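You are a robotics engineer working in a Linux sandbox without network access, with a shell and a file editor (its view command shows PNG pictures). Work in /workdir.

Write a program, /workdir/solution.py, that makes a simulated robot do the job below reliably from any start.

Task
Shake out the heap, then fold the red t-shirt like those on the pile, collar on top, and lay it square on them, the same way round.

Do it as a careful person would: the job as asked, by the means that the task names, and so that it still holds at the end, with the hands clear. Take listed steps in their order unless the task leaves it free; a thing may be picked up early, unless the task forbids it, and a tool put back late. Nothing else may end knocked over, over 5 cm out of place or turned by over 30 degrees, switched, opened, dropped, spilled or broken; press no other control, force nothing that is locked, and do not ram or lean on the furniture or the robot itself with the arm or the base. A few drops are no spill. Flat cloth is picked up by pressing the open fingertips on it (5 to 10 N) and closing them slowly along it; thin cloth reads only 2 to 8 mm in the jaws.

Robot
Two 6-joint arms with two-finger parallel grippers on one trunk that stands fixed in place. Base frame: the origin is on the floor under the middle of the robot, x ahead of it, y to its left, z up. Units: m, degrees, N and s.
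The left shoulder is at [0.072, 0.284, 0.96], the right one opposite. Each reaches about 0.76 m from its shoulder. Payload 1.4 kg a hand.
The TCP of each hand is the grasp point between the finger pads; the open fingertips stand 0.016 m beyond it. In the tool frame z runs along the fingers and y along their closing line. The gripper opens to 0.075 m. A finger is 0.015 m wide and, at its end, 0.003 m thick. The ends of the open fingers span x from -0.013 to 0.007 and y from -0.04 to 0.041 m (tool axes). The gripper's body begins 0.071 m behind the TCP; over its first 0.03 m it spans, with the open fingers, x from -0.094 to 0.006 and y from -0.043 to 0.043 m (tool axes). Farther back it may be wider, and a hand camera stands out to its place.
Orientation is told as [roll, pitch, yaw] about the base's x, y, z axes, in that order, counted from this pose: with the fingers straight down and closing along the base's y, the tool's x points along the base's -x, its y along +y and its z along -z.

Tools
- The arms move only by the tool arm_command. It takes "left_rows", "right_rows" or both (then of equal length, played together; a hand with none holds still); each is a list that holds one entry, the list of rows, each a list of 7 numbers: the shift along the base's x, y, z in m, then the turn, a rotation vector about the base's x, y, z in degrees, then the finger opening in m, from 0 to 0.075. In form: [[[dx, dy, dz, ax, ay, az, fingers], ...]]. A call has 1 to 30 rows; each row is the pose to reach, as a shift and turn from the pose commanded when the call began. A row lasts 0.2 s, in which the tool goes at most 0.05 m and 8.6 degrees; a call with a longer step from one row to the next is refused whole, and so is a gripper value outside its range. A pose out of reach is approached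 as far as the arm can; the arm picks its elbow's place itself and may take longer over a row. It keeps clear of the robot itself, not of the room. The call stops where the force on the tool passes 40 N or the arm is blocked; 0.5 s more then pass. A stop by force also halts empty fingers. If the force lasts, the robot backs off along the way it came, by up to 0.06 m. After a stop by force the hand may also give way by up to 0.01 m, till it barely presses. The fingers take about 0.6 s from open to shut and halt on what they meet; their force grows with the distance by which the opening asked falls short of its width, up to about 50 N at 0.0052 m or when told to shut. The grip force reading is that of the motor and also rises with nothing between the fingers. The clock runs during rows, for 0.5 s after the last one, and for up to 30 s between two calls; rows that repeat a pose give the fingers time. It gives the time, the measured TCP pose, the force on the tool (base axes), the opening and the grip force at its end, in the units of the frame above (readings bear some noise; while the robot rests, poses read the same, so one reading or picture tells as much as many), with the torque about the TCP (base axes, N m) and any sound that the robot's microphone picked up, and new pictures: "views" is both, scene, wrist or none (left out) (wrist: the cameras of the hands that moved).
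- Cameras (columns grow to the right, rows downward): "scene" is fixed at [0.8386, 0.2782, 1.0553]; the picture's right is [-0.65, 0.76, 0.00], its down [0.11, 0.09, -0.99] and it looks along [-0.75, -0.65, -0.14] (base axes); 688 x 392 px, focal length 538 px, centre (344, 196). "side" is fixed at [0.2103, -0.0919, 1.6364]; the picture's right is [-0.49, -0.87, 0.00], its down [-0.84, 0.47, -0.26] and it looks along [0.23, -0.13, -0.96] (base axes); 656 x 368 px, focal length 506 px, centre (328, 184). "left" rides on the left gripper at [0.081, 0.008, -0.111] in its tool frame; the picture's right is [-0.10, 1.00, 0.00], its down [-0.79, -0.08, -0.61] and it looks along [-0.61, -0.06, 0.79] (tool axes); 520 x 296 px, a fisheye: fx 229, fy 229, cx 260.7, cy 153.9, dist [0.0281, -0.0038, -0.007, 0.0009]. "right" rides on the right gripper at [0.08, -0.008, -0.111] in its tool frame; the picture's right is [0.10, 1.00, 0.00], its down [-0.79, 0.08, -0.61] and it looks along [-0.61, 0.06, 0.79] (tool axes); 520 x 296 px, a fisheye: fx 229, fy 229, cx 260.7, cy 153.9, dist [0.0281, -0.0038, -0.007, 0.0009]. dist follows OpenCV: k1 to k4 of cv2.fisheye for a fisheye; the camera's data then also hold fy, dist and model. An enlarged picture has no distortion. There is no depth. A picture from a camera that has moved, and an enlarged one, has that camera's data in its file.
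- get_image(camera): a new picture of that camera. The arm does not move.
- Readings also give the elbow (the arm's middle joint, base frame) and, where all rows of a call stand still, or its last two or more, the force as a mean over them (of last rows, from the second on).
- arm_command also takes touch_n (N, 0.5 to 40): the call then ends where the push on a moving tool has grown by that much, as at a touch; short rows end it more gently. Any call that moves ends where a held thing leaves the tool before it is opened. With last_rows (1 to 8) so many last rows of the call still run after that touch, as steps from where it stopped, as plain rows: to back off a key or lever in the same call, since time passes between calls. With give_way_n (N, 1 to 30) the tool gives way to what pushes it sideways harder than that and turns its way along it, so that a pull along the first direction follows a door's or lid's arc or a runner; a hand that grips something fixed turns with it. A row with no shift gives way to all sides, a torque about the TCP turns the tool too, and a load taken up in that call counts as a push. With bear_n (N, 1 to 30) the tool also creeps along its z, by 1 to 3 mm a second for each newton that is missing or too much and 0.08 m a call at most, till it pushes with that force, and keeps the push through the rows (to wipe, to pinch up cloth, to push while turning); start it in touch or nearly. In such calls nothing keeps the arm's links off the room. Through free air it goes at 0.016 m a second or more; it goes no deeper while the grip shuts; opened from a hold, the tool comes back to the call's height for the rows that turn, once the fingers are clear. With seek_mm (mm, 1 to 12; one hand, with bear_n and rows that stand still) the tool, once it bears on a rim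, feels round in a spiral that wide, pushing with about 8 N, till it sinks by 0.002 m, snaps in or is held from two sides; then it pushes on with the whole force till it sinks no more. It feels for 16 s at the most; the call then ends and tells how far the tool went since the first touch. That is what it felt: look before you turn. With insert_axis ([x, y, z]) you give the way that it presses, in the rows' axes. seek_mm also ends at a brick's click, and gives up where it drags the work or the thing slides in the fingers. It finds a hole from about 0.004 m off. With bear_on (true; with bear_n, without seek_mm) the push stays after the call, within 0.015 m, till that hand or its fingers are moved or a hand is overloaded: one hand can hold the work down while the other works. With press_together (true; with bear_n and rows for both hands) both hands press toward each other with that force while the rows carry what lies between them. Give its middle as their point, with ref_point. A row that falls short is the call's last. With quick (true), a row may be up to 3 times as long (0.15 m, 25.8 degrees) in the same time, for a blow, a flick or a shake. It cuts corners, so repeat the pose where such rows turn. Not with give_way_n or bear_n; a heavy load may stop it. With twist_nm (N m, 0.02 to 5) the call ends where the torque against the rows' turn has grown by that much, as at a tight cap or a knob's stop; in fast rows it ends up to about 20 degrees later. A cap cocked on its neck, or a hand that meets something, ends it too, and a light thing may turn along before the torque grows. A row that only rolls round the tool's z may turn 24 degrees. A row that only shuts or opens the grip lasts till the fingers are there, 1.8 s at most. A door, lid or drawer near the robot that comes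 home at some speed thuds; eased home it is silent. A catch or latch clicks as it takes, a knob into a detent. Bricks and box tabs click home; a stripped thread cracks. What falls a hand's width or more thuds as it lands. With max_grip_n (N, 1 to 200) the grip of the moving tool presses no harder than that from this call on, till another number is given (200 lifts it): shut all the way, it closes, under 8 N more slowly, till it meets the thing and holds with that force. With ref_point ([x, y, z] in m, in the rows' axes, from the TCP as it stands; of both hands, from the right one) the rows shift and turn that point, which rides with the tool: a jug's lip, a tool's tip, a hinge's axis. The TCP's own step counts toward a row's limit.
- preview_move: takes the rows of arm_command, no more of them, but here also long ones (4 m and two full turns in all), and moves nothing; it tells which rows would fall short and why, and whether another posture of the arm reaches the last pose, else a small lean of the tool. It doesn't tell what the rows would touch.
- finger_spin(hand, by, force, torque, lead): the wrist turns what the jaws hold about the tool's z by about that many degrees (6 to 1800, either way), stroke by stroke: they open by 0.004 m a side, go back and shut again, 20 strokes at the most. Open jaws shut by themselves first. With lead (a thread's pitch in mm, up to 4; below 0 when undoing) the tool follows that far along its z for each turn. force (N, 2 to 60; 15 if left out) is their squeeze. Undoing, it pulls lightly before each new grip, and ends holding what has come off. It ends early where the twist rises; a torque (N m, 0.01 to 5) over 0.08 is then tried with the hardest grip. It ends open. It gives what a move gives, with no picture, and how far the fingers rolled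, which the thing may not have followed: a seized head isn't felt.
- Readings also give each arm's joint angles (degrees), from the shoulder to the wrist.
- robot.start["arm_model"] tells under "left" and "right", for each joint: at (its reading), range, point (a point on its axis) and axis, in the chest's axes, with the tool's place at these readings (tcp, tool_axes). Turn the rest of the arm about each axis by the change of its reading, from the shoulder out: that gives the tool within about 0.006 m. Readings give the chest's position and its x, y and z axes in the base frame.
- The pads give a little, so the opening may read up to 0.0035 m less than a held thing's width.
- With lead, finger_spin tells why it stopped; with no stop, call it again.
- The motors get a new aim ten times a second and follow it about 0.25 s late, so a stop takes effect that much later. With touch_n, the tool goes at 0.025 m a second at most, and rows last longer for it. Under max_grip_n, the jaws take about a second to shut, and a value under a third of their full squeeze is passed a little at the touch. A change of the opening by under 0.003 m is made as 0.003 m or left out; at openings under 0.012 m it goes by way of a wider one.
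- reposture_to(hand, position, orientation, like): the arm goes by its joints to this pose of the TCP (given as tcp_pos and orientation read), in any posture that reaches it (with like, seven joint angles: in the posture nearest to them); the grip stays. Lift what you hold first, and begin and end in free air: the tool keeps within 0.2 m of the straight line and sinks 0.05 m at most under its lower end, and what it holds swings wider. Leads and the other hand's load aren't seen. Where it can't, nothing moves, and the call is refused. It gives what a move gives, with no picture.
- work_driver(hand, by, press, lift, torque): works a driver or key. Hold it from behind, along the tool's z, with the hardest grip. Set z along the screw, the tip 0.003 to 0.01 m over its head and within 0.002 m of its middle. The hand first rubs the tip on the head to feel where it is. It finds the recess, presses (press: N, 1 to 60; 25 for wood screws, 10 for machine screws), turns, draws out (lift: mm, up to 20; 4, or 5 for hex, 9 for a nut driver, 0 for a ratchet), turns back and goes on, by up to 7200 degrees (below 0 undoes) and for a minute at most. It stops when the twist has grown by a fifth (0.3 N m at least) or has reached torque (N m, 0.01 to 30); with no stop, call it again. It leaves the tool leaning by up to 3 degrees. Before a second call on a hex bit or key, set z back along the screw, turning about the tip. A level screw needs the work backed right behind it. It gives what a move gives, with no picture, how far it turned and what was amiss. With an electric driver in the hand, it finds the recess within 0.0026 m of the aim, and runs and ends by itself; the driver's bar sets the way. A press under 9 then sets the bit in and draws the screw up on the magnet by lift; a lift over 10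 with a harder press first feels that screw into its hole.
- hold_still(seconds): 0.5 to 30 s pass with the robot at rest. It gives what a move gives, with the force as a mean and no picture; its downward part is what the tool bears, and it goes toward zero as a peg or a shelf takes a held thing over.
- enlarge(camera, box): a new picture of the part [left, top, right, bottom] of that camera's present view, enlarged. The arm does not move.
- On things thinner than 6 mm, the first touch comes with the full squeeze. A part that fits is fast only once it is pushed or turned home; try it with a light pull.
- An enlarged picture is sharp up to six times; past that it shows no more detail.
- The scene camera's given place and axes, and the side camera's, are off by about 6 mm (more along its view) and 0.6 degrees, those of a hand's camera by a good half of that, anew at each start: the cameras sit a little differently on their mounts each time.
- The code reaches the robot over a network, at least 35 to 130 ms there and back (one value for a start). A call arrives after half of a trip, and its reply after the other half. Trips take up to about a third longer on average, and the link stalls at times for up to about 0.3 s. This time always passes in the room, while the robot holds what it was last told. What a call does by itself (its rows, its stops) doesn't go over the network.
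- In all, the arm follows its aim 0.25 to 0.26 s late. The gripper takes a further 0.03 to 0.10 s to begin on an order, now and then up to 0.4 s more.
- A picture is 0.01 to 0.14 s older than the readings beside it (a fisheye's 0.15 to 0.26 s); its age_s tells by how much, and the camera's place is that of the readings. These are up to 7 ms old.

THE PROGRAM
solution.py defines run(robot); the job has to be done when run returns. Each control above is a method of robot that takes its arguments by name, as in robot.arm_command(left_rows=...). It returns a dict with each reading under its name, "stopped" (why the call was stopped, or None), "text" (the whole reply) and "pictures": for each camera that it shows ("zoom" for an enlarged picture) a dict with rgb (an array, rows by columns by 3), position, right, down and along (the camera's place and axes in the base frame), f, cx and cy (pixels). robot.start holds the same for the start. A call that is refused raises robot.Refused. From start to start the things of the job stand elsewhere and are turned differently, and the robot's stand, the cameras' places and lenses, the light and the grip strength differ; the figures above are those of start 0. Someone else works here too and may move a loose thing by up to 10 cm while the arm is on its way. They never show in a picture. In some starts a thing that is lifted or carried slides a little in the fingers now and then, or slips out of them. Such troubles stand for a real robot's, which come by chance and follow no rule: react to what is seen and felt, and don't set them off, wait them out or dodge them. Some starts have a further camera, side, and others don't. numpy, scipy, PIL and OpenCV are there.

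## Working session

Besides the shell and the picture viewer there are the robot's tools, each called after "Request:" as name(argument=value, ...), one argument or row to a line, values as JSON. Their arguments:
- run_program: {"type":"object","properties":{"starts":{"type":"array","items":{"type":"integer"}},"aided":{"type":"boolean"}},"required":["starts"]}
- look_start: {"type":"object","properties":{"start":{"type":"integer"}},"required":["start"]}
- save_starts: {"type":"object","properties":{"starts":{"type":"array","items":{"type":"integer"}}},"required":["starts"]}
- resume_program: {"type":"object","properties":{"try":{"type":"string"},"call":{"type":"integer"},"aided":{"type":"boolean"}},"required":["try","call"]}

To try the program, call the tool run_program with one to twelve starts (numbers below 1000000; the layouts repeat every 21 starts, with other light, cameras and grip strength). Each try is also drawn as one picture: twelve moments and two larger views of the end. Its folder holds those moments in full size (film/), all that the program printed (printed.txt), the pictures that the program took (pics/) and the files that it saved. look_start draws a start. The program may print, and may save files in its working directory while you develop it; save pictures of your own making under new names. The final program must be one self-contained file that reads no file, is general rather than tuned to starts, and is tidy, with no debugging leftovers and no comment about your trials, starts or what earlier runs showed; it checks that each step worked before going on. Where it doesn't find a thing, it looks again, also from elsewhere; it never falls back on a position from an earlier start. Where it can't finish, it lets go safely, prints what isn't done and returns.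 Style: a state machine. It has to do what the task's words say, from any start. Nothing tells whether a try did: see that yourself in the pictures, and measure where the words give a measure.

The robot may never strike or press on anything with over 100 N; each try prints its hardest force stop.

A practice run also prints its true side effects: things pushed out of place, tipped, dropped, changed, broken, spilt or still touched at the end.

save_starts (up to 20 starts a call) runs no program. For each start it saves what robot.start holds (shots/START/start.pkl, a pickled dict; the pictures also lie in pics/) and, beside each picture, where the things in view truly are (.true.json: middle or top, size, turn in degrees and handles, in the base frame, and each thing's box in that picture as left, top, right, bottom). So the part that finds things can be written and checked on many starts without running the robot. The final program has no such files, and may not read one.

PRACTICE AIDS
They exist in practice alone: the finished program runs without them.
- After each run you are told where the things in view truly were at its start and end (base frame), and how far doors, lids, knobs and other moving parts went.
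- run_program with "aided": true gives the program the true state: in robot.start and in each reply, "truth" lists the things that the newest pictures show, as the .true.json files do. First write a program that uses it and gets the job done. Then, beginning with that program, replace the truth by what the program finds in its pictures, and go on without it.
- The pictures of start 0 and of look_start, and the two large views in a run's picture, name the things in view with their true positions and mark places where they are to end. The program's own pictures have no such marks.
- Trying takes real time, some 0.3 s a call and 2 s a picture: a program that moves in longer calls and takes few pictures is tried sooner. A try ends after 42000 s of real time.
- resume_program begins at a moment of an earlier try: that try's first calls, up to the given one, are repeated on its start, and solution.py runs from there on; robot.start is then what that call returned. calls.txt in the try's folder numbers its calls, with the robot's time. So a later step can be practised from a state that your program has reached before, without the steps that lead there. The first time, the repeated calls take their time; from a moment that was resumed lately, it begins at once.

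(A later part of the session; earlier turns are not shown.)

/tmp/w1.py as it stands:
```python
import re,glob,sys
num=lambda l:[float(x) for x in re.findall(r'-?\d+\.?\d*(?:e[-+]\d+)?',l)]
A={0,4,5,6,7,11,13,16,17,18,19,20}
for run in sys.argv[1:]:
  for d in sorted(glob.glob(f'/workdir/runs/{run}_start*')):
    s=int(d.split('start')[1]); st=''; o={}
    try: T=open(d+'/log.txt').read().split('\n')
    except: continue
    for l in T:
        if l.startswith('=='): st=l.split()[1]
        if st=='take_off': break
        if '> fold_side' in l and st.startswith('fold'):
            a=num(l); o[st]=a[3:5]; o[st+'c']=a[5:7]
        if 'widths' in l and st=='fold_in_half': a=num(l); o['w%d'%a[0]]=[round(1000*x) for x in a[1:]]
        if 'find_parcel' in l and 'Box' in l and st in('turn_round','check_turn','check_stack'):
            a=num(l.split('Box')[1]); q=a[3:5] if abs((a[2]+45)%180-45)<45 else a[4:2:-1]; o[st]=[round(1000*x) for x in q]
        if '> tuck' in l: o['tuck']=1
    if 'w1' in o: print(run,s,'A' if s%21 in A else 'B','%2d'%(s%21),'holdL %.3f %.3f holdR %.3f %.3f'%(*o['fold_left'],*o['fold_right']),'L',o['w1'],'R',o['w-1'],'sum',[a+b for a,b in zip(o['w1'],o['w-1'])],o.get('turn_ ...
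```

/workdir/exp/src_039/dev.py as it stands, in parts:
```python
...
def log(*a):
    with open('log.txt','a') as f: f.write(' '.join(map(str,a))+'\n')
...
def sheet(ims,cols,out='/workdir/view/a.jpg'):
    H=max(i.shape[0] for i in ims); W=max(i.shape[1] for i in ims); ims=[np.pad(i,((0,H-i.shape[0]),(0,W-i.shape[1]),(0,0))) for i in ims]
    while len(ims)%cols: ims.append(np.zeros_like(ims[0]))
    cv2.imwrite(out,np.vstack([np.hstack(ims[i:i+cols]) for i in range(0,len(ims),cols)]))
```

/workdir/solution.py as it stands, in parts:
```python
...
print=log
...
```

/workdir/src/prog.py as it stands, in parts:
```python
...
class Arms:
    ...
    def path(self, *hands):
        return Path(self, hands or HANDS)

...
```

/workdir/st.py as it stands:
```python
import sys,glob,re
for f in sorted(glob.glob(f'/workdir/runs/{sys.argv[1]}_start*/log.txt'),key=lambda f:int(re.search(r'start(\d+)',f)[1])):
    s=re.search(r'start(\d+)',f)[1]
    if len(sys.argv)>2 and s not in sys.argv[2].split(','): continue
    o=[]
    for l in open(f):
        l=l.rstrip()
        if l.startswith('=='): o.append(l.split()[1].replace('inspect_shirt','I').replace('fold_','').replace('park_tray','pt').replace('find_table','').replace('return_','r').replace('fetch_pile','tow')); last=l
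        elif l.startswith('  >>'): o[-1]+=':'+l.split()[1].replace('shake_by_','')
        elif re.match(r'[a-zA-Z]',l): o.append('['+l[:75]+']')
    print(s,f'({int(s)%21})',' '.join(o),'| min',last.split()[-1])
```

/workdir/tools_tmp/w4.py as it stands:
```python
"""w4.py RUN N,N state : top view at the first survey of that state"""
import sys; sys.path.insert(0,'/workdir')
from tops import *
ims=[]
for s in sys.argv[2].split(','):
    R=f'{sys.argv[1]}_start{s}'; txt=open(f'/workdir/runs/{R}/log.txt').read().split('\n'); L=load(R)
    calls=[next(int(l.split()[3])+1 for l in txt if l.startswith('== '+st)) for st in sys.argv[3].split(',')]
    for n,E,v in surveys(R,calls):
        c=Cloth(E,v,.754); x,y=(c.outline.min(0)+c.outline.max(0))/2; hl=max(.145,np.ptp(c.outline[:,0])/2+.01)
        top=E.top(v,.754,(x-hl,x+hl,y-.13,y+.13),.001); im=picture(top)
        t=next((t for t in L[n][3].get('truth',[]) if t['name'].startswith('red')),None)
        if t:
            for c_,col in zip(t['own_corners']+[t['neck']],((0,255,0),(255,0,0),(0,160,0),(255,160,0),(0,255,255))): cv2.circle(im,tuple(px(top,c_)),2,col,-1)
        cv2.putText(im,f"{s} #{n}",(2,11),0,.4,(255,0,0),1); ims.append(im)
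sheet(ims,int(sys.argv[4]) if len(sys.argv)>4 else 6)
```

```bash
cd /workdir; cat > /tmp/w6.py <<'E'
import re,glob,sys,numpy as np
num=lambda l:[float(x) for x in re.findall(r'-?\d+\.?\d*(?:e[-+]\d+)?',l)]
wrap=lambda a,p=180:(a+p/2)%p-p/2
def rel(P,R):
    c,sn=np.cos(np.radians(P[2])),np.sin(np.radians(P[2])); dx,dy=R[0]-P[0],R[1]-P[1]
    return 'u %+3.0f v %+3.0f turn %+5.1f'%(1000*(c*dx+sn*dy),1000*(c*dy-sn*dx),wrap(R[2]-P[2],90))
for run in sys.argv[1:]:
  for d in sorted(glob.glob(f'/workdir/runs/{run}_start*')):
    s=int(d.split('start')[1]); st=''; o={}; n=0
    for l in open(d+'/log.txt').read().split('\n'):
        if l.startswith('=='): st=l.split()[1]
        if 'plan_slide' in l and st=='return_pile': a=num(l); o['pile']=a[:5]; o['home']=a[5:8]
        if '> push' in l: n+=1
        if 'find_stack' in l and 'Box' in l: o[st]=num(l.split('Box')[1])
    if 'finish' in o: print(run,s,'%2d'%(s%21),'pushes',n,'home',o['home'],'pile',rel(o['home'],o['pile']),'| stack',rel(o['home'],o['finish']),o['check_stack'][3:],o['finish'][3:])
E
python3 /tmp/w6.py 039; cat src/p7_slide.py | sed -n 45,202p
```

```text
039 235  4 pushes 3 home [0.548, -0.794, 21.19] pile u  -2 v  +6 turn  -3.7 | stack u  -3 v  +1 turn  -1.2 [0.198, 0.198] [0.192, 0.186]
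039 236  5 pushes 3 home [0.501, -0.777, 28.901] pile u  -4 v  -5 turn -12.0 | stack u -14 v -17 turn  -8.5 [0.211, 0.179] [0.205, 0.189]
039 238  7 pushes 3 home [0.456, -0.759, -11.319] pile u  +3 v  +2 turn  -1.0 | stack u  +5 v  -2 turn  -1.2 [0.201, 0.188] [0.175, 0.186]
039 242 11 pushes 3 home [0.679, -0.716, 4.951] pile u -23 v  +4 turn  -0.6 | stack u -21 v -11 turn  +0.9 [0.197, 0.193] [0.211, 0.185]
039 244 13 pushes 3 home [0.574, -0.637, 20.875] pile u  -2 v  -7 turn  -1.3 | stack u  +5 v  -9 turn  -0.6 [0.215, 0.194] [0.213, 0.192]
039 250 19 pushes 3 home [0.525, -0.75, 13.072] pile u  +0 v  +6 turn  -1.3 | stack u  +7 v  +4 turn  -1.4 [0.205, 0.166] [0.204, 0.149]
039 251 20 pushes 3 home [0.609, -0.743, -10.832] pile u  -9 v  -9 turn  +1.5 | stack u  -2 v -16 turn  -1.2 [0.217, 0.183] [0.178, 0.23]
039 266 14 pushes 3 home [0.449, -0.725, -14.498] pile u +16 v  -0 turn  +2.0 | stack u  +8 v  -1 turn  +5.3 [0.198, 0.168] [0.164, 0.192]

    path = arms.path(hand).fingers(0.06).to(at(start, 0.08), by_joints=True).to(at(start), step=0.02)
    path.fingers(0.).wait(1).run(max_grip_n=15)
    if not arms.holds(hand):
        raise Trouble("the fingers missed the tray's wall")
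    if hand == 'right' and np.linalg.norm(end.origin - start.origin) > 0.2:
        azimuth = 0.7 * max(heading(wall.origin - SHOULDER) for wall in (start, end))
        reach = max(np.linalg.norm(wall.origin - SHOULDER) for wall in (start, end)) - 0.04
        path.to(at(Frame(*SHOULDER + reach * towards(azimuth), azimuth + 25), 0.002), step=0.03, turn=6)
    path.to(at(end, 0.002), step=0.03, turn=6).wait(1).run()
    let_go(path, [hand], 0.04).to(at(end, 0.08), step=0.03).run(max_grip_n=200)
    return Box(*goal.place, tray.half)


def on_arc(start, end, share):
    """The place after this share of the arc from start to end."""
    turn = end[..., 2] - start[..., 2]
    scale = share * np.sinc(share * turn / 360) / np.sinc(turn / 360)
    chord = turned(end[..., :2] - start[..., :2], (share - 1) * turn / 2) * scale[..., None]
    return start + np.concatenate([chord, share * turn[..., None]], -1)


def course_of(start, end):
    """The way that the pile's middle goes along the arc, in the pile's own axes, and its turn in radians."""
    turn = end[..., 2] - start[..., 2]
    return turned(end[..., :2] - start[..., :2], -start[..., 2] - turn / 2) / np.sinc(turn / 360)[..., None], np.radians(turn)


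def tow_holds(start, end, half, table_edge):
    """Where on the pile to press for each arc, and a cost that is infinite where it can't be done."""
    course, turn = course_of(start, end)
    length = np.linalg.norm(course, axis=-1) + 1e-9
    course = course / length[..., None]
    ahead = np.linspace(-0.06, 0.08, 8)[:, None]
    holds = ahead[..., None] * course + (TOWED_RADIUS ** 2 * turn / length)[..., None] * course[..., ::-1] * [1, -1]
    costs = np.where((abs(holds) < TOW_AREA).all(-1), length * (2 + 40 * np.maximum(0.03 - ahead, 0)), np.inf)
    for share in (0, 0.5, 1):
        place = on_arc(start, end, share)
        point = place[..., :2] + turned(holds, place[..., 2])
        reach = np.linalg.norm(point - SHOULDER, axis=-1)
        costs += np.where((point[..., 0] > max(0.28, table_edge)) & (reach < 0.675), 4 * np.maximum(reach - 0.58, 0), np.inf)
    best = costs.argmin(0), np.arange(len(turn))
    return holds[best], costs[best]


def push_holds(start, end, half, table_edge):
    """For each arc: where on the pile's side to push, heading which way, with which roll and slip of the hand; and the cost."""
    course, turn = course_of(start, end)
    face = np.round(heading(course) / 90)
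    ahead, aside = (turned(course, -90 * face) + 1e-9).T
    depth, width = np.where(face % 2, half[1], half[0]), np.where(face % 2, half[0], half[1])
    line, slip = -(PUSHED_RADIUS ** 2 * turn + depth * aside) / ahead, SIDE_SLIP * aside
    room = width - 0.055 - abs(slip) / 2
    offset = np.clip(line, -room, room)
    hold = turned(np.column_stack([-depth, offset]), 90 * face)
    slant, beside = abs(aside / ahead) / 0.21, abs(line - offset) / 0.025
    costs = np.where((slant < 1) & (beside < 1), 2 * ahead + 0.5 * slant ** 4 + 0.5 * beside ** 4, np.inf) + [[0], [0.3]]
    for share in (0, 0.5, 1):
        place = on_arc(start, end, share)
        point, direction = place[:, :2] + turned(hold, place[:, 2]), place[:, 2] + 90 * face
        across_arm = abs(wrap(direction - heading(point - SHOULDER)))
        spare = np.array([np.interp(across_arm, *reach) for reach in PUSH_REACH]) - np.linalg.norm(point - SHOULDER, axis=-1)
        tips, wrist = (point - (back + 0.035 * (share == 0)) * towards(direction) for back in (0.01, 0.165))
        clear = (wrist[:, 0] > TRUNK_FRONT + 0.02) | (wrist[:, 1] < -TRUNK_HALF_WIDTH - 0.12)
        off_table = np.maximum(table_edge + 0.005 - tips[:, 0], 0)
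        possible = (spare > 0) & clear & (off_table < 0.06) & (abs(wrap(direction + 45)) < 100)
        costs += np.where(possible, (5 if share else 50) * np.maximum(0.04 - spare, 0) + 80 * off_table, np.inf)
    return np.column_stack([hold, 90 * face, 180 * costs.argmin(0), slip]), costs.min(0)


def plan_slide(pile, goal, tolerance, holds_for, obstacles, table_edge):
    """The first arc, as (hold, end), of the cheapest way to the goal; None if it is best to stay.

    Random arcs, mostly along the pile's axes, are added backwards from the goal; of the places that they start at,
    the best in each neighbourhood is kept.
    """
    def room(places):
        return np.min([box.gap(places, pile.half) for box in obstacles] + [places[..., 0] - table_edge - 0.02], axis=0)

    def arcs(starts, ends):
        holds, costs = holds_for(starts, ends, pile.half, table_edge)
        free = np.min([room(on_arc(starts, ends, share)) for share in (0.33, 0.67, 1)], 0) > min(room(pile.place) - 0.005, 0.03)
        length, turn = np.linalg.norm((ends - starts)[:, :2], axis=1), abs(ends - starts)[:, 2]
        inexact = (0.08 * length * (1 + turn / 30) / (tolerance[0] + 0.12 * np.linalg.norm((ends - goal)[:, :2], axis=1))) ** 2
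        return holds, np.where(free & (length < 0.3) & (turn < 100), 1 + costs + inexact, np.inf)

    def off_goal(places):
        off = places - goal
        return ((off[..., :2] / tolerance[:2]) ** 2).sum(-1) + (wrap(off[..., 2]) / tolerance[2]) ** 2

    random = np.random.default_rng(0)
    close = goal + random.normal(size=(3000, 3)) * tolerance * 2 * random.uniform(0, 1.4, (3000, 1)) ** 2
    places, to_go = close, off_goal(close)
    for _ in range(6):
        parents = random.integers(len(places), size=50000)
        length = random.uniform(0.02, 0.3, len(parents))
        turn = random.uniform(-1, 1, len(parents)) * np.minimum(750 * length, 100)
        way = places[parents, 2] + turn / 2 + 90 * random.integers(4, size=len(parents)) + 45 * random.uniform(-1, 1, len(parents)) ** 3
        starts = places[parents] + np.column_stack([length[:, None] * towards(way), turn])
        places, to_go = np.vstack([places, starts]), np.r_[to_go, to_go[parents] + arcs(starts, places[parents])[1]]
        order = np.argsort(to_go)[:np.isfinite(to_go).sum()]
        cells = np.round(places[order] / [0.02, 0.02, 10]) @ [1e6, 1e3, 1]
        keep = order[np.unique(cells, return_index=True)[1]]
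        places, to_go = places[keep], to_go[keep]
    ends, to_go = np.vstack([close, places]), np.r_[off_goal(close), to_go]
    ends[:, 2] = pile.angle + wrap(ends[:, 2] - pile.angle)
    holds, costs = arcs(np.broadcast_to(pile.place, ends.shape), ends)
    best = (costs + to_go).argmin()
    return (holds[best], ends[best]) if costs[best] + to_go[best] < off_goal(pile.place) else None


def tow(arms, hold, start, end):
    """Press on the pile at `hold` and lead it along the arc, turning the fingers with it."""
    places = [on_arc(start, end, share) for share in np.linspace(0, 1, 7)]
    points = [Frame(*place).world(hold) for place in places]
    spin = np.array([place[2] - heading(point - SHOULDER) for place, point in zip(places, points)])

    def at(i, above=None):
        outward = points[i] - SHOULDER
        depth = np.interp(np.linalg.norm(outward), [0.25, 0.33, 0.48, 0.62], [0.012, 0.018, 0.027, 0.038])
        for lean in range(10, 60, 2):
            R = tool(heading(outward), lean, np.clip(spin[i] - spin[3], -60, 60))
            p = at_height(points[i], PILE_TOP) - FINGERTIP * R[:, 2]
            if slack('right', p - depth * UP, R) > 4:
                break
        return {'right': (p + (-depth if above is None else above) * UP, R)}

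    path = arms.path('right').fingers(0.)
    path.to(at(0, 0.08), by_joints=True).to(at(0, 0.012), step=0.025).to(at(0), step=0.015).wait(1)
    for i in range(1, len(points)):
        path.to(at(i), step=0.03)
    path.wait(1).to(at(-1, 0.02), step=0.02).to(at(-1, 0.08)).run()


def push(arms, hold, start, end):
    """Push the pile's lowest shirt along the arc, with both open fingertips just over the table, which they feel for first."""
    direction, roll, slip = hold[2:]
    leans = sorted(range(14, 31 if roll else 47, 2), key=lambda lean: abs(lean - (24 if roll else 38)))

    def contact(share):
        return Frame(*on_arc(start, end, share)).moved(hold[:2], direction).moved([0, slip * (share - 0.5)])

    def sag(share):
        """How far the hand hangs below its command; far out, it stays above."""
        return np.interp(np.linalg.norm(contact(share).origin - SHOULDER), [0.4, 0.54], [0.003, -0.007])

    def at(share, back=0., above=0.):
        tips = at_height(contact(share).world([-back - (0.006 if roll else 0.01), 0]), TABLE_Z + sag(share) + above)
        poses = [(tips - FINGERTIP * R[:, 2], R) for R in (tool(contact(share).angle, lean, roll) for lean in leans)]
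        return {'right': next((pose for pose in poses if slack('right', *pose) > 3), poses[0])}

    path = arms.path('right').fingers(0.075)
    path.to(at(0, 0.045, 0.12), by_joints=True).to(at(0, 0.045, 0.022), step=0.035).to(at(0, 0.045, -0.006), step=0.007).run()
    above = np.clip(arms.lag('right')[2] + sag(0) - 0.001, 0.006, 0.014)
    path.to(at(0, 0.045, above)).to(at(0, 0.004, above), step=0.02).run()
    for share in np.linspace(0, 1, 7)[1:]:
        path.to(at(share, 0.005 + 0.025 * share * np.radians(end[2] - start[2]), above), step=0.025, turn=6)
    path.to(at(1, 0.035, 0.02), step=0.025).to(at(1, 0.045, 0.12)).run()
```

View /workdir/runs/039_start242/film.png

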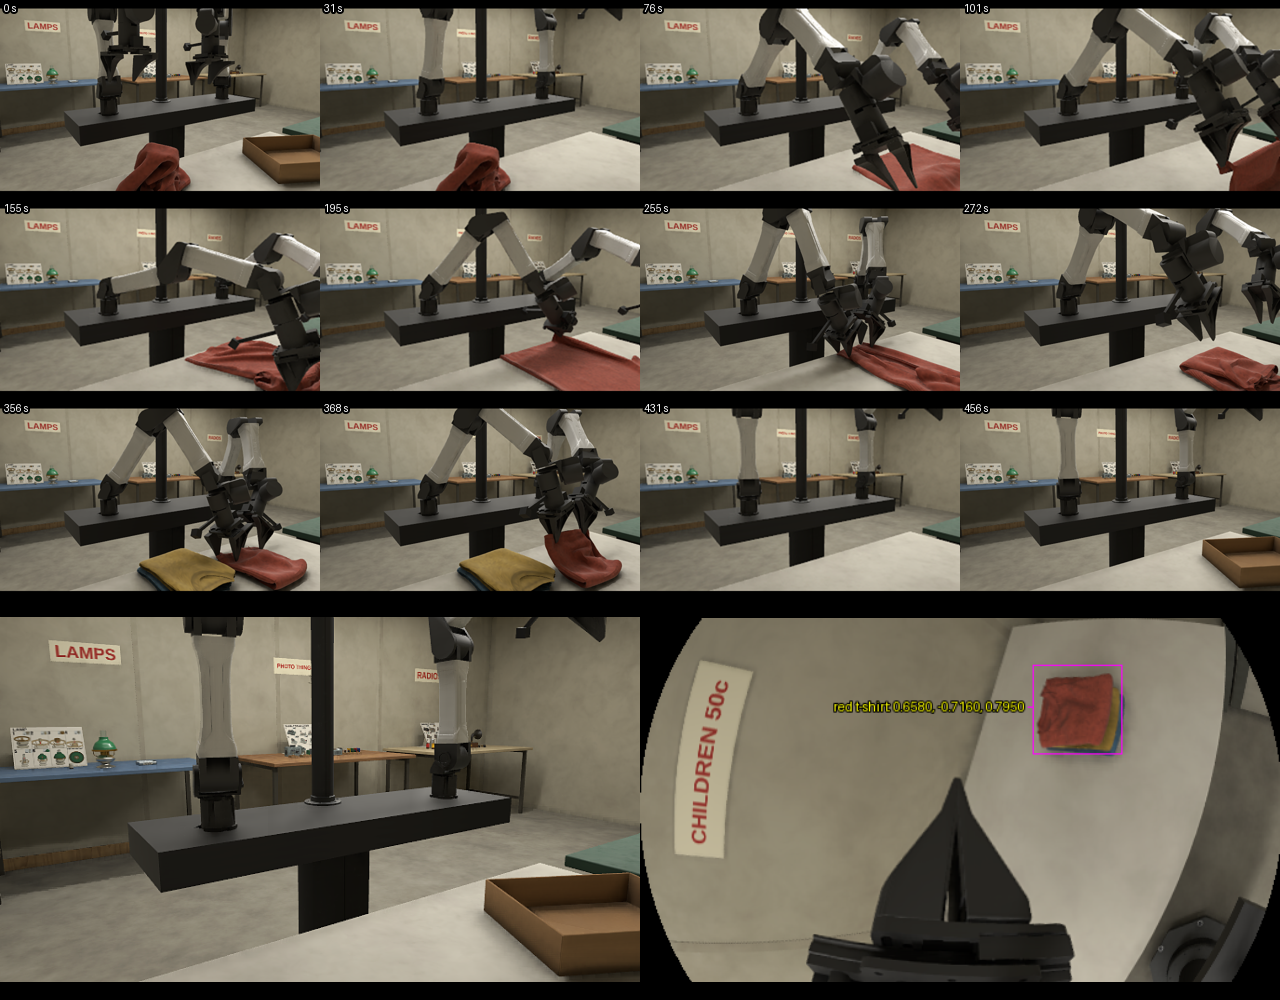

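```bash
cd /workdir; python3 - <<'E'
import cv2,numpy as np,sys
sys.path.insert(0,'src'); from dev import sheet
ims=[]
for s in(235,236,238,244,250,251,266):
    im=cv2.imread(f'runs/039_start{s}/film.png'); H,W=im.shape[:2]
    m=(im[...,0]>200)&(im[...,2]>200)&(im[...,1]<80); ys,xs=np.nonzero(m[:,W//2:])
    if not len(ys): print(s,'no'); continue
    y,x=int(np.median(ys)),int(np.median(xs))+W//2
    c=np.pad(im,((100,100),(400,400),(0,0)))[100+y-70:100+y+70,400+x-270:400+x+80]; c=cv2.resize(c,None,fx=1.7,fy=1.7,interpolation=cv2.INTER_CUBIC); cv2.putText(c,str(s),(2,14),0,.5,(255,0,0),1); ims.append(c)
sheet(ims,2)
E
grep -h 'find_stack' runs/039_start{235,236,238,244,250,251,266}/log.txt -A1 | grep -B1 'The shirt' | grep find_stack
```

```text
    find_stack . . -> Box([ 0.545 -0.794 20.04 ] [0.192 0.186])
    find_stack . . -> Box([ 0.497 -0.799 20.424] [0.205 0.189])
    find_stack . . -> Box([ 0.46  -0.762 77.473] [0.175 0.186])
    find_stack . . -> Box([ 0.582 -0.644 20.262] [0.213 0.192])
    find_stack . . -> Box([ 0.531 -0.745 11.665] [0.204 0.149])
    find_stack . . -> Box([ 0.604 -0.758 77.965] [0.178 0.23 ])
    find_stack . . -> Box([ 0.456 -0.728 80.821] [0.164 0.192])
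```

View /workdir/view/a.jpg

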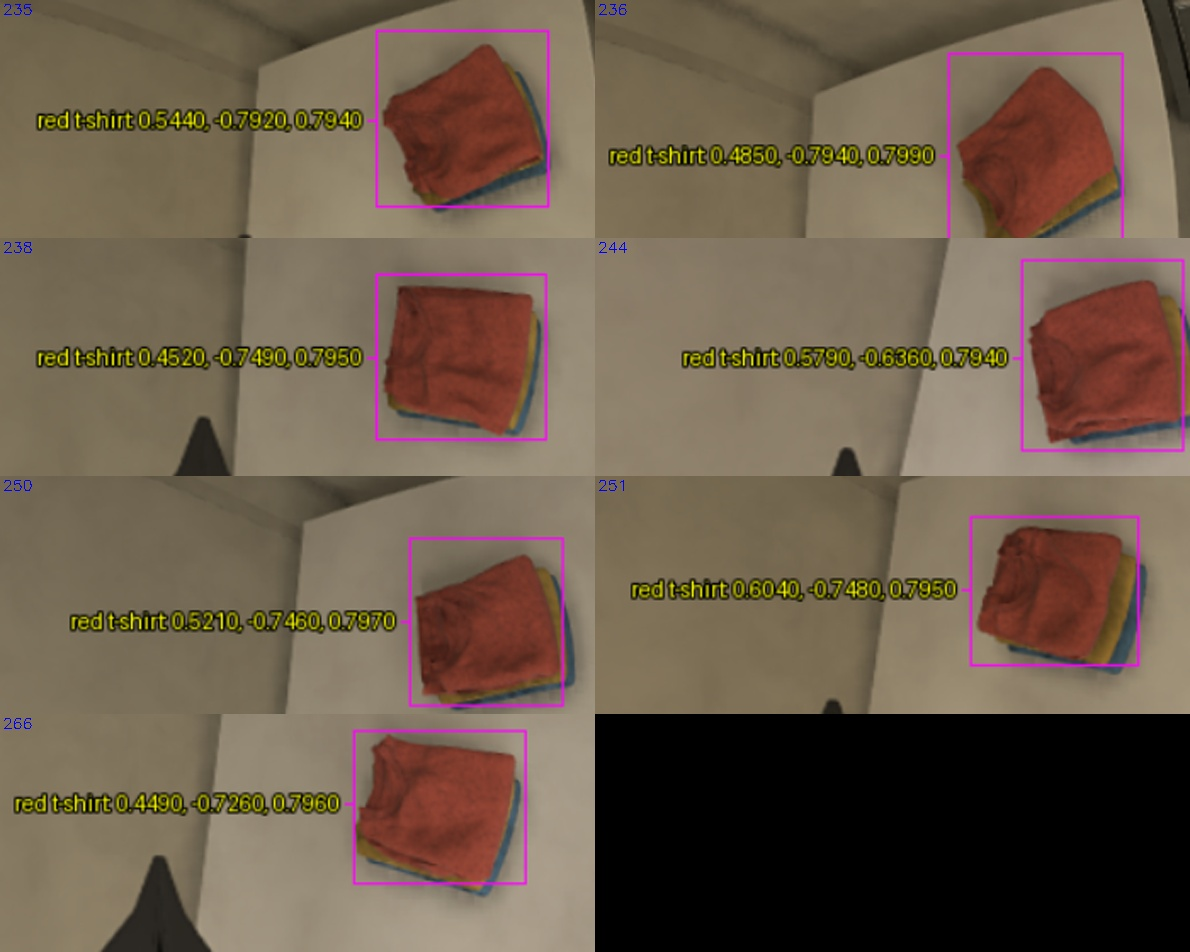

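```bash
cd /workdir; timeout 500 python3 smoke.py 039_start235 2>&1 | cut -c1-160 | tail -22; cp -r src exp/src_040; cp /tmp/w?.py /tmp/k1.py tools_tmp/
```

```text
inspect_shirt 43 -> inspect_shirt   
inspect_shirt 54 -> inspect_shirt   
inspect_shirt 63 -> fold_left   
fold_left 65 -> fold_right   
fold_right 73 -> fold_in_half   
fold_in_half 81 -> fold_in_half (was turn_round)  
turn_round 88 -> check_turn   
check_turn 94 -> fetch_pile   
fetch_pile 95 -> fetch_pile   
fetch_pile 100 -> fetch_pile   
fetch_pile 103 -> fetch_pile   
fetch_pile 106 -> stack   
stack 107 -> check_stack   
check_stack 115 -> return_pile   
return_pile 117 -> return_pile   
return_pile 121 -> return_pile   
return_pile 125 -> return_pile   
return_pile 129 -> return_tray   
return_tray 130 -> return_tray   
return_tray 134 -> return_tray   
return_tray 138 -> finish   
finish 139 -> None (was )  
```

Request:
run_program(
  starts=[226,228,252,255,256,257,258,259,262,263,270,287],
)

```text
start 226: the program ran to its end; ended at 468 s after 133 calls; force stops 0; side effects: none; picture: runs/040_start226/film.png
truly, at the start (base frame, m): red t-shirt middle [0.356, -0.313, 0.774], its own corners (two of the hem, then the upper outer ends) [[0.29, -0.314, 0.742], [0.337, -0.317, 0.742], [0.385, -0.407, 0.741], [0.307, -0.24, 0.741]], the middle of its top edge [0.429, -0.313, 0.747], 19% lying open; cardboard flat middle [0.535, 0.071, 0.767], turned -106.0 degrees
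truly, at the end (base frame, m): red t-shirt middle [0.594, -0.81, 0.794], its own corners (two of the hem, then the upper outer ends) [[0.678, -0.723, 0.803], [0.698, -0.813, 0.799], [0.64, -0.85, 0.791], [0.61, -0.804, 0.794]], the middle of its top edge [0.667, -0.756, 0.793], 27% lying open

start 228: the program ran to its end; ended at 828 s after 244 calls; force stops 0; side effects: none; picture: runs/040_start228/film.png
truly, at the start (base frame, m): red t-shirt middle [0.506, -0.263, 0.774], its own corners (two of the hem, then the upper outer ends) [[0.44, -0.264, 0.742], [0.487, -0.267, 0.742], [0.535, -0.357, 0.741], [0.457, -0.19, 0.741]], the middle of its top edge [0.579, -0.263, 0.747], 19% lying open
truly, at the end (base frame, m): red t-shirt middle [0.661, -0.634, 0.789], its own corners (two of the hem, then the upper outer ends) [[0.646, -0.447, 0.747], [0.751, -0.534, 0.76], [0.643, -0.752, 0.779], [0.647, -0.615, 0.798]], the middle of its top edge [0.725, -0.687, 0.81], 32% lying open; folded yellow t-shirt middle [0.701, -0.657, 0.771], turned -96.0 degrees; folded blue t-shirt middle [0.696, -0.64, 0.75], turned -92.0 degrees; cardboard flat middle [0.783, -0.368, 0.767], turned -176.0 degrees

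start 252: the program ran to its end; ended at 445 s after 128 calls; force stops 0; side effects: none; picture: runs/040_start252/film.png
truly, at the start (base frame, m): red t-shirt middle [0.406, -0.313, 0.774], its own corners (two of the hem, then the upper outer ends) [[0.34, -0.314, 0.742], [0.387, -0.317, 0.742], [0.435, -0.407, 0.741], [0.357, -0.24, 0.741]], the middle of its top edge [0.479, -0.313, 0.747], 19% lying open; cardboard flat middle [0.591, 0.096, 0.767], turned -113.0 degrees
truly, at the end (base frame, m): red t-shirt middle [0.466, -0.635, 0.795], its own corners (two of the hem, then the upper outer ends) [[0.547, -0.594, 0.793], [0.56, -0.641, 0.791], [0.506, -0.67, 0.799], [0.487, -0.636, 0.789]], the middle of its top edge [0.569, -0.626, 0.789], 25% lying open

start 255: the program ran to its end; ended at 368 s after 103 calls; force stops 0; side effects: none; picture: runs/040_start255/film.png
truly, at the start (base frame, m): red t-shirt middle [0.344, -0.377, 0.774], its own corners (two of the hem, then the upper outer ends) [[0.41, -0.376, 0.742], [0.363, -0.373, 0.742], [0.315, -0.283, 0.741], [0.393, -0.45, 0.741]], the middle of its top edge [0.271, -0.377, 0.747], 19% lying open; cardboard flat middle [0.524, -0.006, 0.767], turned -72.0 degrees
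truly, at the end (base frame, m): red t-shirt middle [0.565, -0.794, 0.794], its own corners (two of the hem, then the upper outer ends) [[0.64, -0.726, 0.79], [0.667, -0.754, 0.799], [0.563, -0.805, 0.792], [0.601, -0.831, 0.791]], the middle of its top edge [0.651, -0.748, 0.788], 27% lying open

start 256: the program ran to its end; ended at 504 s after 141 calls; force stops 0; side effects: none; picture: runs/040_start256/film.png
truly, at the start (base frame, m): red t-shirt middle [0.456, -0.313, 0.774], its own corners (two of the hem, then the upper outer ends) [[0.39, -0.314, 0.742], [0.437, -0.317, 0.742], [0.485, -0.407, 0.741], [0.407, -0.24, 0.741]], the middle of its top edge [0.529, -0.313, 0.747], 19% lying open
truly, at the end (base frame, m): red t-shirt middle [0.541, -0.803, 0.795], its own corners (two of the hem, then the upper outer ends) [[0.632, -0.762, 0.796], [0.657, -0.804, 0.804], [0.549, -0.828, 0.805], [0.558, -0.802, 0.789]], the middle of its top edge [0.638, -0.773, 0.796], 28% lying open

start 257: the program ran to its end; ended at 587 s after 163 calls; force stops 0; side effects: none; picture: runs/040_start257/film.png
truly, at the start (base frame, m): red t-shirt middle [0.406, -0.313, 0.774], its own corners (two of the hem, then the upper outer ends) [[0.34, -0.314, 0.742], [0.387, -0.317, 0.742], [0.435, -0.407, 0.741], [0.357, -0.24, 0.741]], the middle of its top edge [0.479, -0.313, 0.747], 19% lying open
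truly, at the end (base frame, m): red t-shirt middle [0.486, -0.764, 0.793], its own corners (two of the hem, then the upper outer ends) [[0.565, -0.682, 0.795], [0.6, -0.751, 0.794], [0.52, -0.79, 0.796], [0.524, -0.751, 0.789]], the middle of its top edge [0.571, -0.717, 0.787], 28% lying open

start 258: the program ran to its end; ended at 460 s after 135 calls; force stops 0; side effects: none; picture: runs/040_start258/film.png
truly, at the start (base frame, m): red t-shirt middle [0.406, -0.363, 0.774], its own corners (two of the hem, then the upper outer ends) [[0.34, -0.364, 0.742], [0.387, -0.367, 0.742], [0.435, -0.457, 0.741], [0.357, -0.29, 0.741]], the middle of its top edge [0.479, -0.363, 0.747], 19% lying open; cardboard flat middle [0.51, 0.041, 0.767], turned -60.0 degrees
truly, at the end (base frame, m): red t-shirt middle [0.503, -0.776, 0.795], its own corners (two of the hem, then the upper outer ends) [[0.597, -0.687, 0.798], [0.599, -0.768, 0.8], [0.527, -0.829, 0.799], [0.495, -0.746, 0.793]], the middle of its top edge [0.589, -0.75, 0.799], 26% lying open

start 259: the program ran to its end; ended at 448 s after 130 calls; force stops 0; side effects: none; picture: runs/040_start259/film.png
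truly, at the start (base frame, m): red t-shirt middle [0.306, -0.363, 0.774], its own corners (two of the hem, then the upper outer ends) [[0.24, -0.364, 0.742], [0.287, -0.367, 0.742], [0.335, -0.457, 0.741], [0.257, -0.29, 0.741]], the middle of its top edge [0.379, -0.363, 0.747], 19% lying open; cardboard flat middle [0.421, 0.017, 0.767], turned -108.0 degrees; folded yellow t-shirt middle [0.463, -0.747, 0.771], turned -101.0 degrees
truly, at the end (base frame, m): red t-shirt middle [0.467, -0.744, 0.796], its own corners (two of the hem, then the upper outer ends) [[0.571, -0.745, 0.797], [0.558, -0.775, 0.805], [0.459, -0.763, 0.809], [0.446, -0.748, 0.803]], the middle of its top edge [0.566, -0.759, 0.802], 25% lying open

start 262: the program ran to its end; ended at 457 s after 127 calls; force stops 0; side effects: none; picture: runs/040_start262/film.png
truly, at the start (base frame, m): red t-shirt middle [0.444, -0.327, 0.774], its own corners (two of the hem, then the upper outer ends) [[0.51, -0.326, 0.742], [0.463, -0.323, 0.742], [0.415, -0.233, 0.741], [0.493, -0.4, 0.741]], the middle of its top edge [0.371, -0.327, 0.747], 19% lying open
truly, at the end (base frame, m): red t-shirt middle [0.532, -0.809, 0.795], its own corners (two of the hem, then the upper outer ends) [[0.63, -0.803, 0.791], [0.643, -0.837, 0.8], [0.515, -0.841, 0.79], [0.521, -0.8, 0.786]], the middle of its top edge [0.627, -0.819, 0.792], 28% lying open

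start 263: the program ran to its end; ended at 458 s after 132 calls; force stops 0; side effects: none; picture: runs/040_start263/film.png
truly, at the start (base frame, m): red t-shirt middle [0.406, -0.313, 0.774], its own corners (two of the hem, then the upper outer ends) [[0.34, -0.314, 0.742], [0.387, -0.317, 0.742], [0.435, -0.407, 0.741], [0.357, -0.24, 0.741]], the middle of its top edge [0.479, -0.313, 0.747], 19% lying open; cardboard flat middle [0.533, 0.119, 0.767], turned -116.0 degrees
truly, at the end (base frame, m): red t-shirt middle [0.647, -0.718, 0.794], its own corners (two of the hem, then the upper outer ends) [[0.75, -0.693, 0.788], [0.754, -0.75, 0.793], [0.69, -0.772, 0.799], [0.678, -0.73, 0.795]], the middle of its top edge [0.737, -0.708, 0.802], 27% lying open

start 270: the program ran to its end; ended at 521 s after 152 calls; force stops 1, the hardest at 40 N; side effects: none; picture: runs/040_start270/film.png
truly, at the start (base frame, m): red t-shirt middle [0.506, -0.263, 0.774], its own corners (two of the hem, then the upper outer ends) [[0.44, -0.264, 0.742], [0.487, -0.267, 0.742], [0.535, -0.357, 0.741], [0.457, -0.191, 0.741]], the middle of its top edge [0.579, -0.263, 0.747], 19% lying open
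truly, at the end (base frame, m): red t-shirt middle [0.682, -0.643, 0.794], its own corners (two of the hem, then the upper outer ends) [[0.776, -0.61, 0.793], [0.799, -0.669, 0.797], [0.701, -0.703, 0.802], [0.634, -0.619, 0.787]], the middle of its top edge [0.786, -0.646, 0.789], 27% lying open

start 287: the program ran to its end; ended at 348 s after 99 calls; force stops 0; side effects: none; picture: runs/040_start287/film.png
truly, at the start (base frame, m): red t-shirt middle [0.294, -0.377, 0.774], its own corners (two of the hem, then the upper outer ends) [[0.36, -0.376, 0.742], [0.313, -0.373, 0.742], [0.265, -0.283, 0.741], [0.343, -0.45, 0.741]], the middle of its top edge [0.221, -0.377, 0.747], 19% lying open; cardboard flat middle [0.484, -0.008, 0.767], turned -91.0 degrees; folded yellow t-shirt middle [0.455, -0.72, 0.771], turned -105.0 degrees; folded blue t-shirt middle [0.451, -0.728, 0.75], turned -108.0 degrees
truly, at the end (base frame, m): red t-shirt middle [0.444, -0.72, 0.798], its own corners (two of the hem, then the upper outer ends) [[0.538, -0.727, 0.798], [0.519, -0.752, 0.791], [0.436, -0.754, 0.802], [0.444, -0.733, 0.795]], the middle of its top edge [0.535, -0.736, 0.802], 24% lying open
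```

```bash
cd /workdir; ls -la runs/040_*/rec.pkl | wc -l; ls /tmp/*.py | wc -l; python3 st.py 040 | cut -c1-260
```

```text
12
118
226 (16)  pt pt I:ends I:hem I:turn_over I:ends I:hem I left right in_half turn_round check_turn tow tow tow tow stack check_stack rpile rpile rpile rpile rtray rtray finish [The shirt lies folded on the pile.] | min 112
228 (18)  pt pt pt I:ends I:hem I:ends I:ends [inspect_shirt: right hand out of reach, approached as far as the arm can: r] [freeing the hands: right hand out of reach, approached as far as the arm ca] [freeing the hands: right hand out of reach, approached as
252 (0)  pt pt I:ends I:hem I:turn_over I:ends I:ends I left right in_half turn_round check_turn tow tow tow stack check_stack rpile rpile rpile rtray rtray finish [The shirt lies folded on the pile.] | min 110
255 (3)  pt pt I:ends I:hem I left right in_half turn_round check_turn tow tow tow tow stack check_stack rpile rpile rpile rpile rtray rtray finish [The shirt lies folded on the pile.] | min 86
256 (4)  pt pt pt I:ends I:hem I:turn_over I:ends I:hem I left right in_half turn_round check_turn tow tow tow tow stack check_stack rpile rpile rpile rpile rtray rtray rtray finish [The shirt lies folded on the pile.] | min 112
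257 (5)  pt pt pt I:ends I:hem I:turn_over I:ends I:hem I:ends I:hem I:ends I left right in_half turn_round check_turn tow tow tow tow stack check_stack rpile rpile rpile rpile rtray rtray finish [The shirt lies folded on the pile.] | min 126
258 (6)  pt pt I:ends I:hem I:turn_over I:ends I:hem I left right in_half turn_round check_turn tow tow tow tow stack check_stack rpile rpile rpile rpile rtray rtray finish [The shirt lies folded on the pile.] | min 106
259 (7)  pt pt I:ends I:hem I:turn_over I:ends I:ends I left right in_half turn_round check_turn tow tow tow stack check_stack rpile rpile rpile rpile rtray rtray finish [The shirt lies folded on the pile.] | min 111
262 (10)  pt pt pt I:ends I:hem I left right in_half turn_round check_turn tow tow tow tow stack check_stack rpile rpile rpile rpile rpile rpile rpile rpile rtray rtray rtray finish [The shirt lies folded on the pile.] | min 91
263 (11)  pt pt I:ends I:hem I:turn_over I:ends I:hem I left right in_half turn_round check_turn tow tow tow tow stack check_stack rpile rpile rpile rpile rtray rtray finish [The shirt lies folded on the pile.] | min 108
270 (18)  pt pt pt I:ends I:hem I:turn_over I:ends I:hem I left right in_half in_half turn_round check_turn tow tow tow tow stack check_stack rpile rpile rpile [return_pile: stopped in row 10 (right hand): the force on the tool passed i] rpile rpile rtray rtra
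287 (14)  pt pt I:ends I:hem I left right in_half turn_round check_turn tow tow tow stack check_stack rpile rpile rpile rpile rtray rtray finish [The shirt lies folded on the pile.] | min 85
```

```bash
cd /workdir; ls /tmp/w1.py || cp tools_tmp/*.py /tmp/; python3 /tmp/w1.py 040 | sed 's/, / /g'; python3 /tmp/w4.py 040; python3 /tmp/w6.py 040
```

```text
/tmp/w1.py
040 226 A 16 holdL 0.313 0.170 holdR 0.315 0.217 L [88 89 89 89 89 86] R [87 88 89 87 85 86] sum [175 177 178 176 174 172] [198 181] [202 177] [204 179] 
040 228 A 18 holdL 0.280 0.187 holdR 0.282 0.162 L [94 96 95 92 85 80] R [89 86 77 62 62 67] sum [183 182 172 154 147 147] [212 171] [218 176] None 
040 252 A  0 holdL 0.314 0.185 holdR 0.315 0.165 L [87 89 92 93 90 88] R [82 83 86 86 84 88] sum [169 172 178 179 174 176] [213 171] [223 175] [201 172] 
040 255 B  3 holdL 0.321 0.182 holdR 0.315 0.228 L [86 88 89 86 83 83] R [80 87 87 86 85 88] sum [166 175 176 172 168 171] [201 169] [210 173] [207 174] 
040 256 A  4 holdL 0.322 0.187 holdR 0.322 0.180 L [89 91 93 95 94 91] R [83 90 92 92 95 94] sum [172 181 185 187 189 185] [200 185] [209 180] [211 188] 
040 257 A  5 holdL 0.308 0.185 holdR 0.334 0.171 L [91 91 91 89 86 84] R [91 91 91 91 92 92] sum [182 182 182 180 178 176] [196 181] [204 177] [207 178] 
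040 258 A  6 holdL 0.294 0.178 holdR 0.314 0.190 L [89 89 88 85 82 80] R [90 91 87 84 81 78] sum [179 180 175 169 163 158] [199 170] [206 173] [212 168] 
040 259 A  7 holdL 0.292 0.182 holdR 0.308 0.142 L [83 86 87 88 89 89] R [83 87 87 85 82 82] sum [166 173 174 173 171 171] [200 168] [208 168] [204 169] 
040 262 B 10 holdL 0.301 0.186 holdR 0.312 0.218 L [87 90 91 89 86 85] R [85 92 99 100 99 99] sum [172 182 190 189 185 184] [197 184] [202 180] [211 185] 
040 263 A 11 holdL 0.322 0.166 holdR 0.337 0.187 L [88 93 94 95 92 90] R [90 91 92 92 91 92] sum [178 184 186 187 183 182] [207 184] [216 178] [211 181] 
040 270 A 18 holdL 0.288 0.174 holdR 0.297 0.219 L [91 94 97 97 91 86] R [88 96 103 104 107 104] sum [179 190 200 201 198 190] [199 199] [206 191] [210 192] 
040 287 B 14 holdL 0.309 0.184 holdR 0.314 0.233 L [74 74 74 73 74 77] R [78 78 83 85 88 88] sum [152 152 157 158 162 165] [204 159] [212 158] [197 168] 
040 226 16 tries 1 w [6.7, 8.0] parcel  +1.4 0.202 0.178 pile  +1.1 off [4, 0, 0, -1] | u  +8 v  -6 turn -2.8 size [0.204, 0.179] [0.06, 0.202, 0.155, 0.008]
040 252  0 tries 1 w [8.4, 7.1] parcel  +4.6 0.223 0.175 pile  +4.3 off [3, 0, 2, -5] | u  -4 v  +9 turn +3.1 size [0.201, 0.172] [0.075, 0.223, 0.159, -0.005]
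040 255  3 tries 1 w [6.8, 6.5] parcel  +1.7 0.209 0.172 pile  +4.3 off [-2, 0, 4, -4] | u  -6 v  -1 turn +0.8 size [0.207, 0.174] [0.06, 0.209, 0.16, -0.008]
040 256  4 tries 1 w [4.9, 8.4] parcel  -5.3 0.209 0.180 pile  +0.5 off [4, 0, 8, -6] | u  -4 v  -7 turn +1.3 size [0.211, 0.188] [0.06, 0.209, 0.16, -0.006]
040 257  5 tries 1 w [6.1, 8.2] parcel  +0.6 0.204 0.177 pile  +4.1 off [-2, 0, -4, -3] | u -11 v  -4 turn +4.5 size [0.207, 0.178] [0.06, 0.204, 0.155, -0.003]
040 258  6 tries 1 w [4.8, 6.8] parcel  -1.3 0.205 0.174 pile  +3.1 off [-2, 0, 0, -4] | u -18 v -10 turn +4.8 size [0.212, 0.168] [0.06, 0.205, 0.159, 0.002]
040 259  7 tries 1 w [6.2, 6.2] parcel  +4.6 0.208 0.169 pile  +5.1 off [6, 1, 4, 0] | u +13 v  +5 turn +2.3 size [0.204, 0.169] [0.06, 0.208, 0.159, 0.003]
040 262 10 tries 1 w [7.0, 7.7] parcel  -6.5 0.201 0.180 pile  +3.1 off [6, -1, 9, -7] | u +14 v  +1 turn +1.3 size [0.211, 0.185] [0.06, 0.201, 0.152, -0.007]
040 263 11 tries 1 w [4.9, 7.5] parcel  -4.4 0.215 0.177 pile  +3.0 off [-4, 0, 0, -4] | u  -8 v  -7 turn +1.8 size [0.211, 0.181] [0.066, 0.215, 0.156, -0.004]
040 270 18 tries 1 w [5.3, 7.7] parcel  -4.4 0.207 0.190 pile  +2.3 off [4, 0, 4, -6] | u -14 v  -2 turn +2.9 size [0.21, 0.192] [0.06, 0.207, 0.157, -0.012]
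040 287 14 tries 1 w [4.1, 7.8] parcel  +3.0 0.211 0.158 pile  +3.8 off [7, 0, 6, -1] | u  -2 v  -3 turn +1.0 size [0.197, 0.168] [0.06, 0.211, 0.163, -0.006]
040 226 16 pushes 3 home [0.585, -0.816, 30.716] pile u  +6 v  -1 turn  +3.0 | stack u +12 v  -9 turn  -0.1 [0.177, 0.202] [0.205, 0.183]
040 252  0 pushes 2 home [0.462, -0.663, 2.976] pile u +12 v +10 turn  +1.8 | stack u  +7 v +17 turn  +2.9 [0.199, 0.172] [0.193, 0.166]
040 255  3 pushes 3 home [0.559, -0.802, 27.995] pile u +26 v +10 turn  +3.7 | stack u +19 v  +7 turn  +4.5 [0.205, 0.173] [0.202, 0.169]
040 256  4 pushes 3 home [0.548, -0.801, 21.291] pile u  -2 v  -2 turn  -1.5 | stack u  -6 v  -8 turn  -0.9 [0.186, 0.21] [0.2, 0.181]
040 257  5 pushes 3 home [0.5, -0.771, 28.844] pile u  +6 v  +9 turn  -4.9 | stack u  -5 v  +5 turn  -0.6 [0.205, 0.176] [0.202, 0.163]
040 258  6 pushes 3 home [0.52, -0.769, 18.459] pile u +10 v  +6 turn  -4.1 | stack u  -5 v  -3 turn  -0.5 [0.211, 0.17] [0.204, 0.169]
040 259  7 pushes 3 home [0.456, -0.756, -10.362] pile u  +5 v  +1 turn  +1.5 | stack u +11 v  +3 turn  +2.0 [0.215, 0.17] [0.159, 0.211]
040 262 10 pushes 7 home [0.54, -0.796, -5.152] pile u -15 v  -1 turn  +5.8 | stack u  -1 v  +1 turn  +6.8 [0.208, 0.183] [0.206, 0.189]
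040 263 11 pushes 3 home [0.678, -0.718, 4.437] pile u -16 v  +5 turn  +1.6 | stack u -23 v  -4 turn  +3.4 [0.209, 0.179] [0.203, 0.183]
040 270 18 pushes 4 home [0.715, -0.606, 1.288] pile u  -5 v -21 turn  -3.1 | stack u -19 v -24 turn  -0.6 [0.21, 0.19] [0.179, 0.186]
040 287 14 pushes 3 home [0.446, -0.723, -14.739] pile u  -1 v  +2 turn  +2.3 | stack u  -4 v  -1 turn  +2.9 [0.195, 0.166] [0.159, 0.199]
```

```bash
cd /workdir; python3 /tmp/r3.py 040:226,040:228,040:252,040:255,040:256,040:257,040:258,040:259,040:262,040:263,040:270,040:287 4
```

```text
226 size [0.204 0.179] off [ 0.008 -0.006] turn -3 corners 0.020 out 0.019 cut [ -5.  -7. -10.  -6.] own 0.005  zoom 1 neckline 6.6 v 0.008
228 no box  zoom 1 neckline 9.2 v -0.036
252 size [0.201 0.172] off [-0.004  0.009] turn 3 corners 0.015 out 0.011 cut [ -4.  -8. -11.  -6.] own 0.007  zoom 1 neckline 7.3 v 0.018
255 size [0.207 0.174] off [-0.006 -0.001] turn 1 corners 0.010 out 0.012 cut [ -6.  -9. -11.  -6.] own 0.003  zoom 1 neckline 5.7 v 0.000
256 size [0.211 0.188] off [-0.004 -0.007] turn 1 corners 0.021 out 0.023 cut [ -7.  -7. -20.  -6.] own 0.005  zoom 1 neckline 4.3 v -0.010
257 size [0.207 0.178] off [-0.011 -0.004] turn 4 corners 0.021 out 0.020 cut [-8. -5. -7. -7.] own 0.005  zoom 1 neckline 6.1 v 0.008
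258 size [0.212 0.168] off [-0.018 -0.01 ] turn 5 corners 0.028 out 0.027 cut [-12.  -3.   2. -10.] own 0.008  zoom 1 neckline 7.8 v 0.004
259 size [0.204 0.169] off [0.013 0.004] turn 2 corners 0.019 out 0.020 cut [ -3. -12.  -9.  -1.] own 0.005  zoom 1 neckline 7.2 v 0.016
262 size [0.211 0.185] off [0.014 0.001] turn 1 corners 0.018 out 0.019 cut [ -8. -11. -22.  -0.] own 0.006  zoom 1 neckline 5.4 v -0.004
263 size [0.211 0.181] off [-0.008 -0.007] turn 2 corners 0.016 out 0.017 cut [ -6. -10.  -9.  -3.] own 0.004  zoom 1 neckline 4.4 v -0.006
270 size [0.21  0.192] off [-0.014 -0.002] turn 3 corners 0.021 out 0.022 cut [ -7.  -3. -21.  -5.] own 0.007  zoom 1 neckline 4.8 v -0.008
287 size [0.197 0.168] off [-0.002 -0.003] turn 1 corners 0.006 out 0.006 cut [ -4.  -8. -23. -10.] own 0.004  zoom 1 neckline 6.5 v 0.016
```

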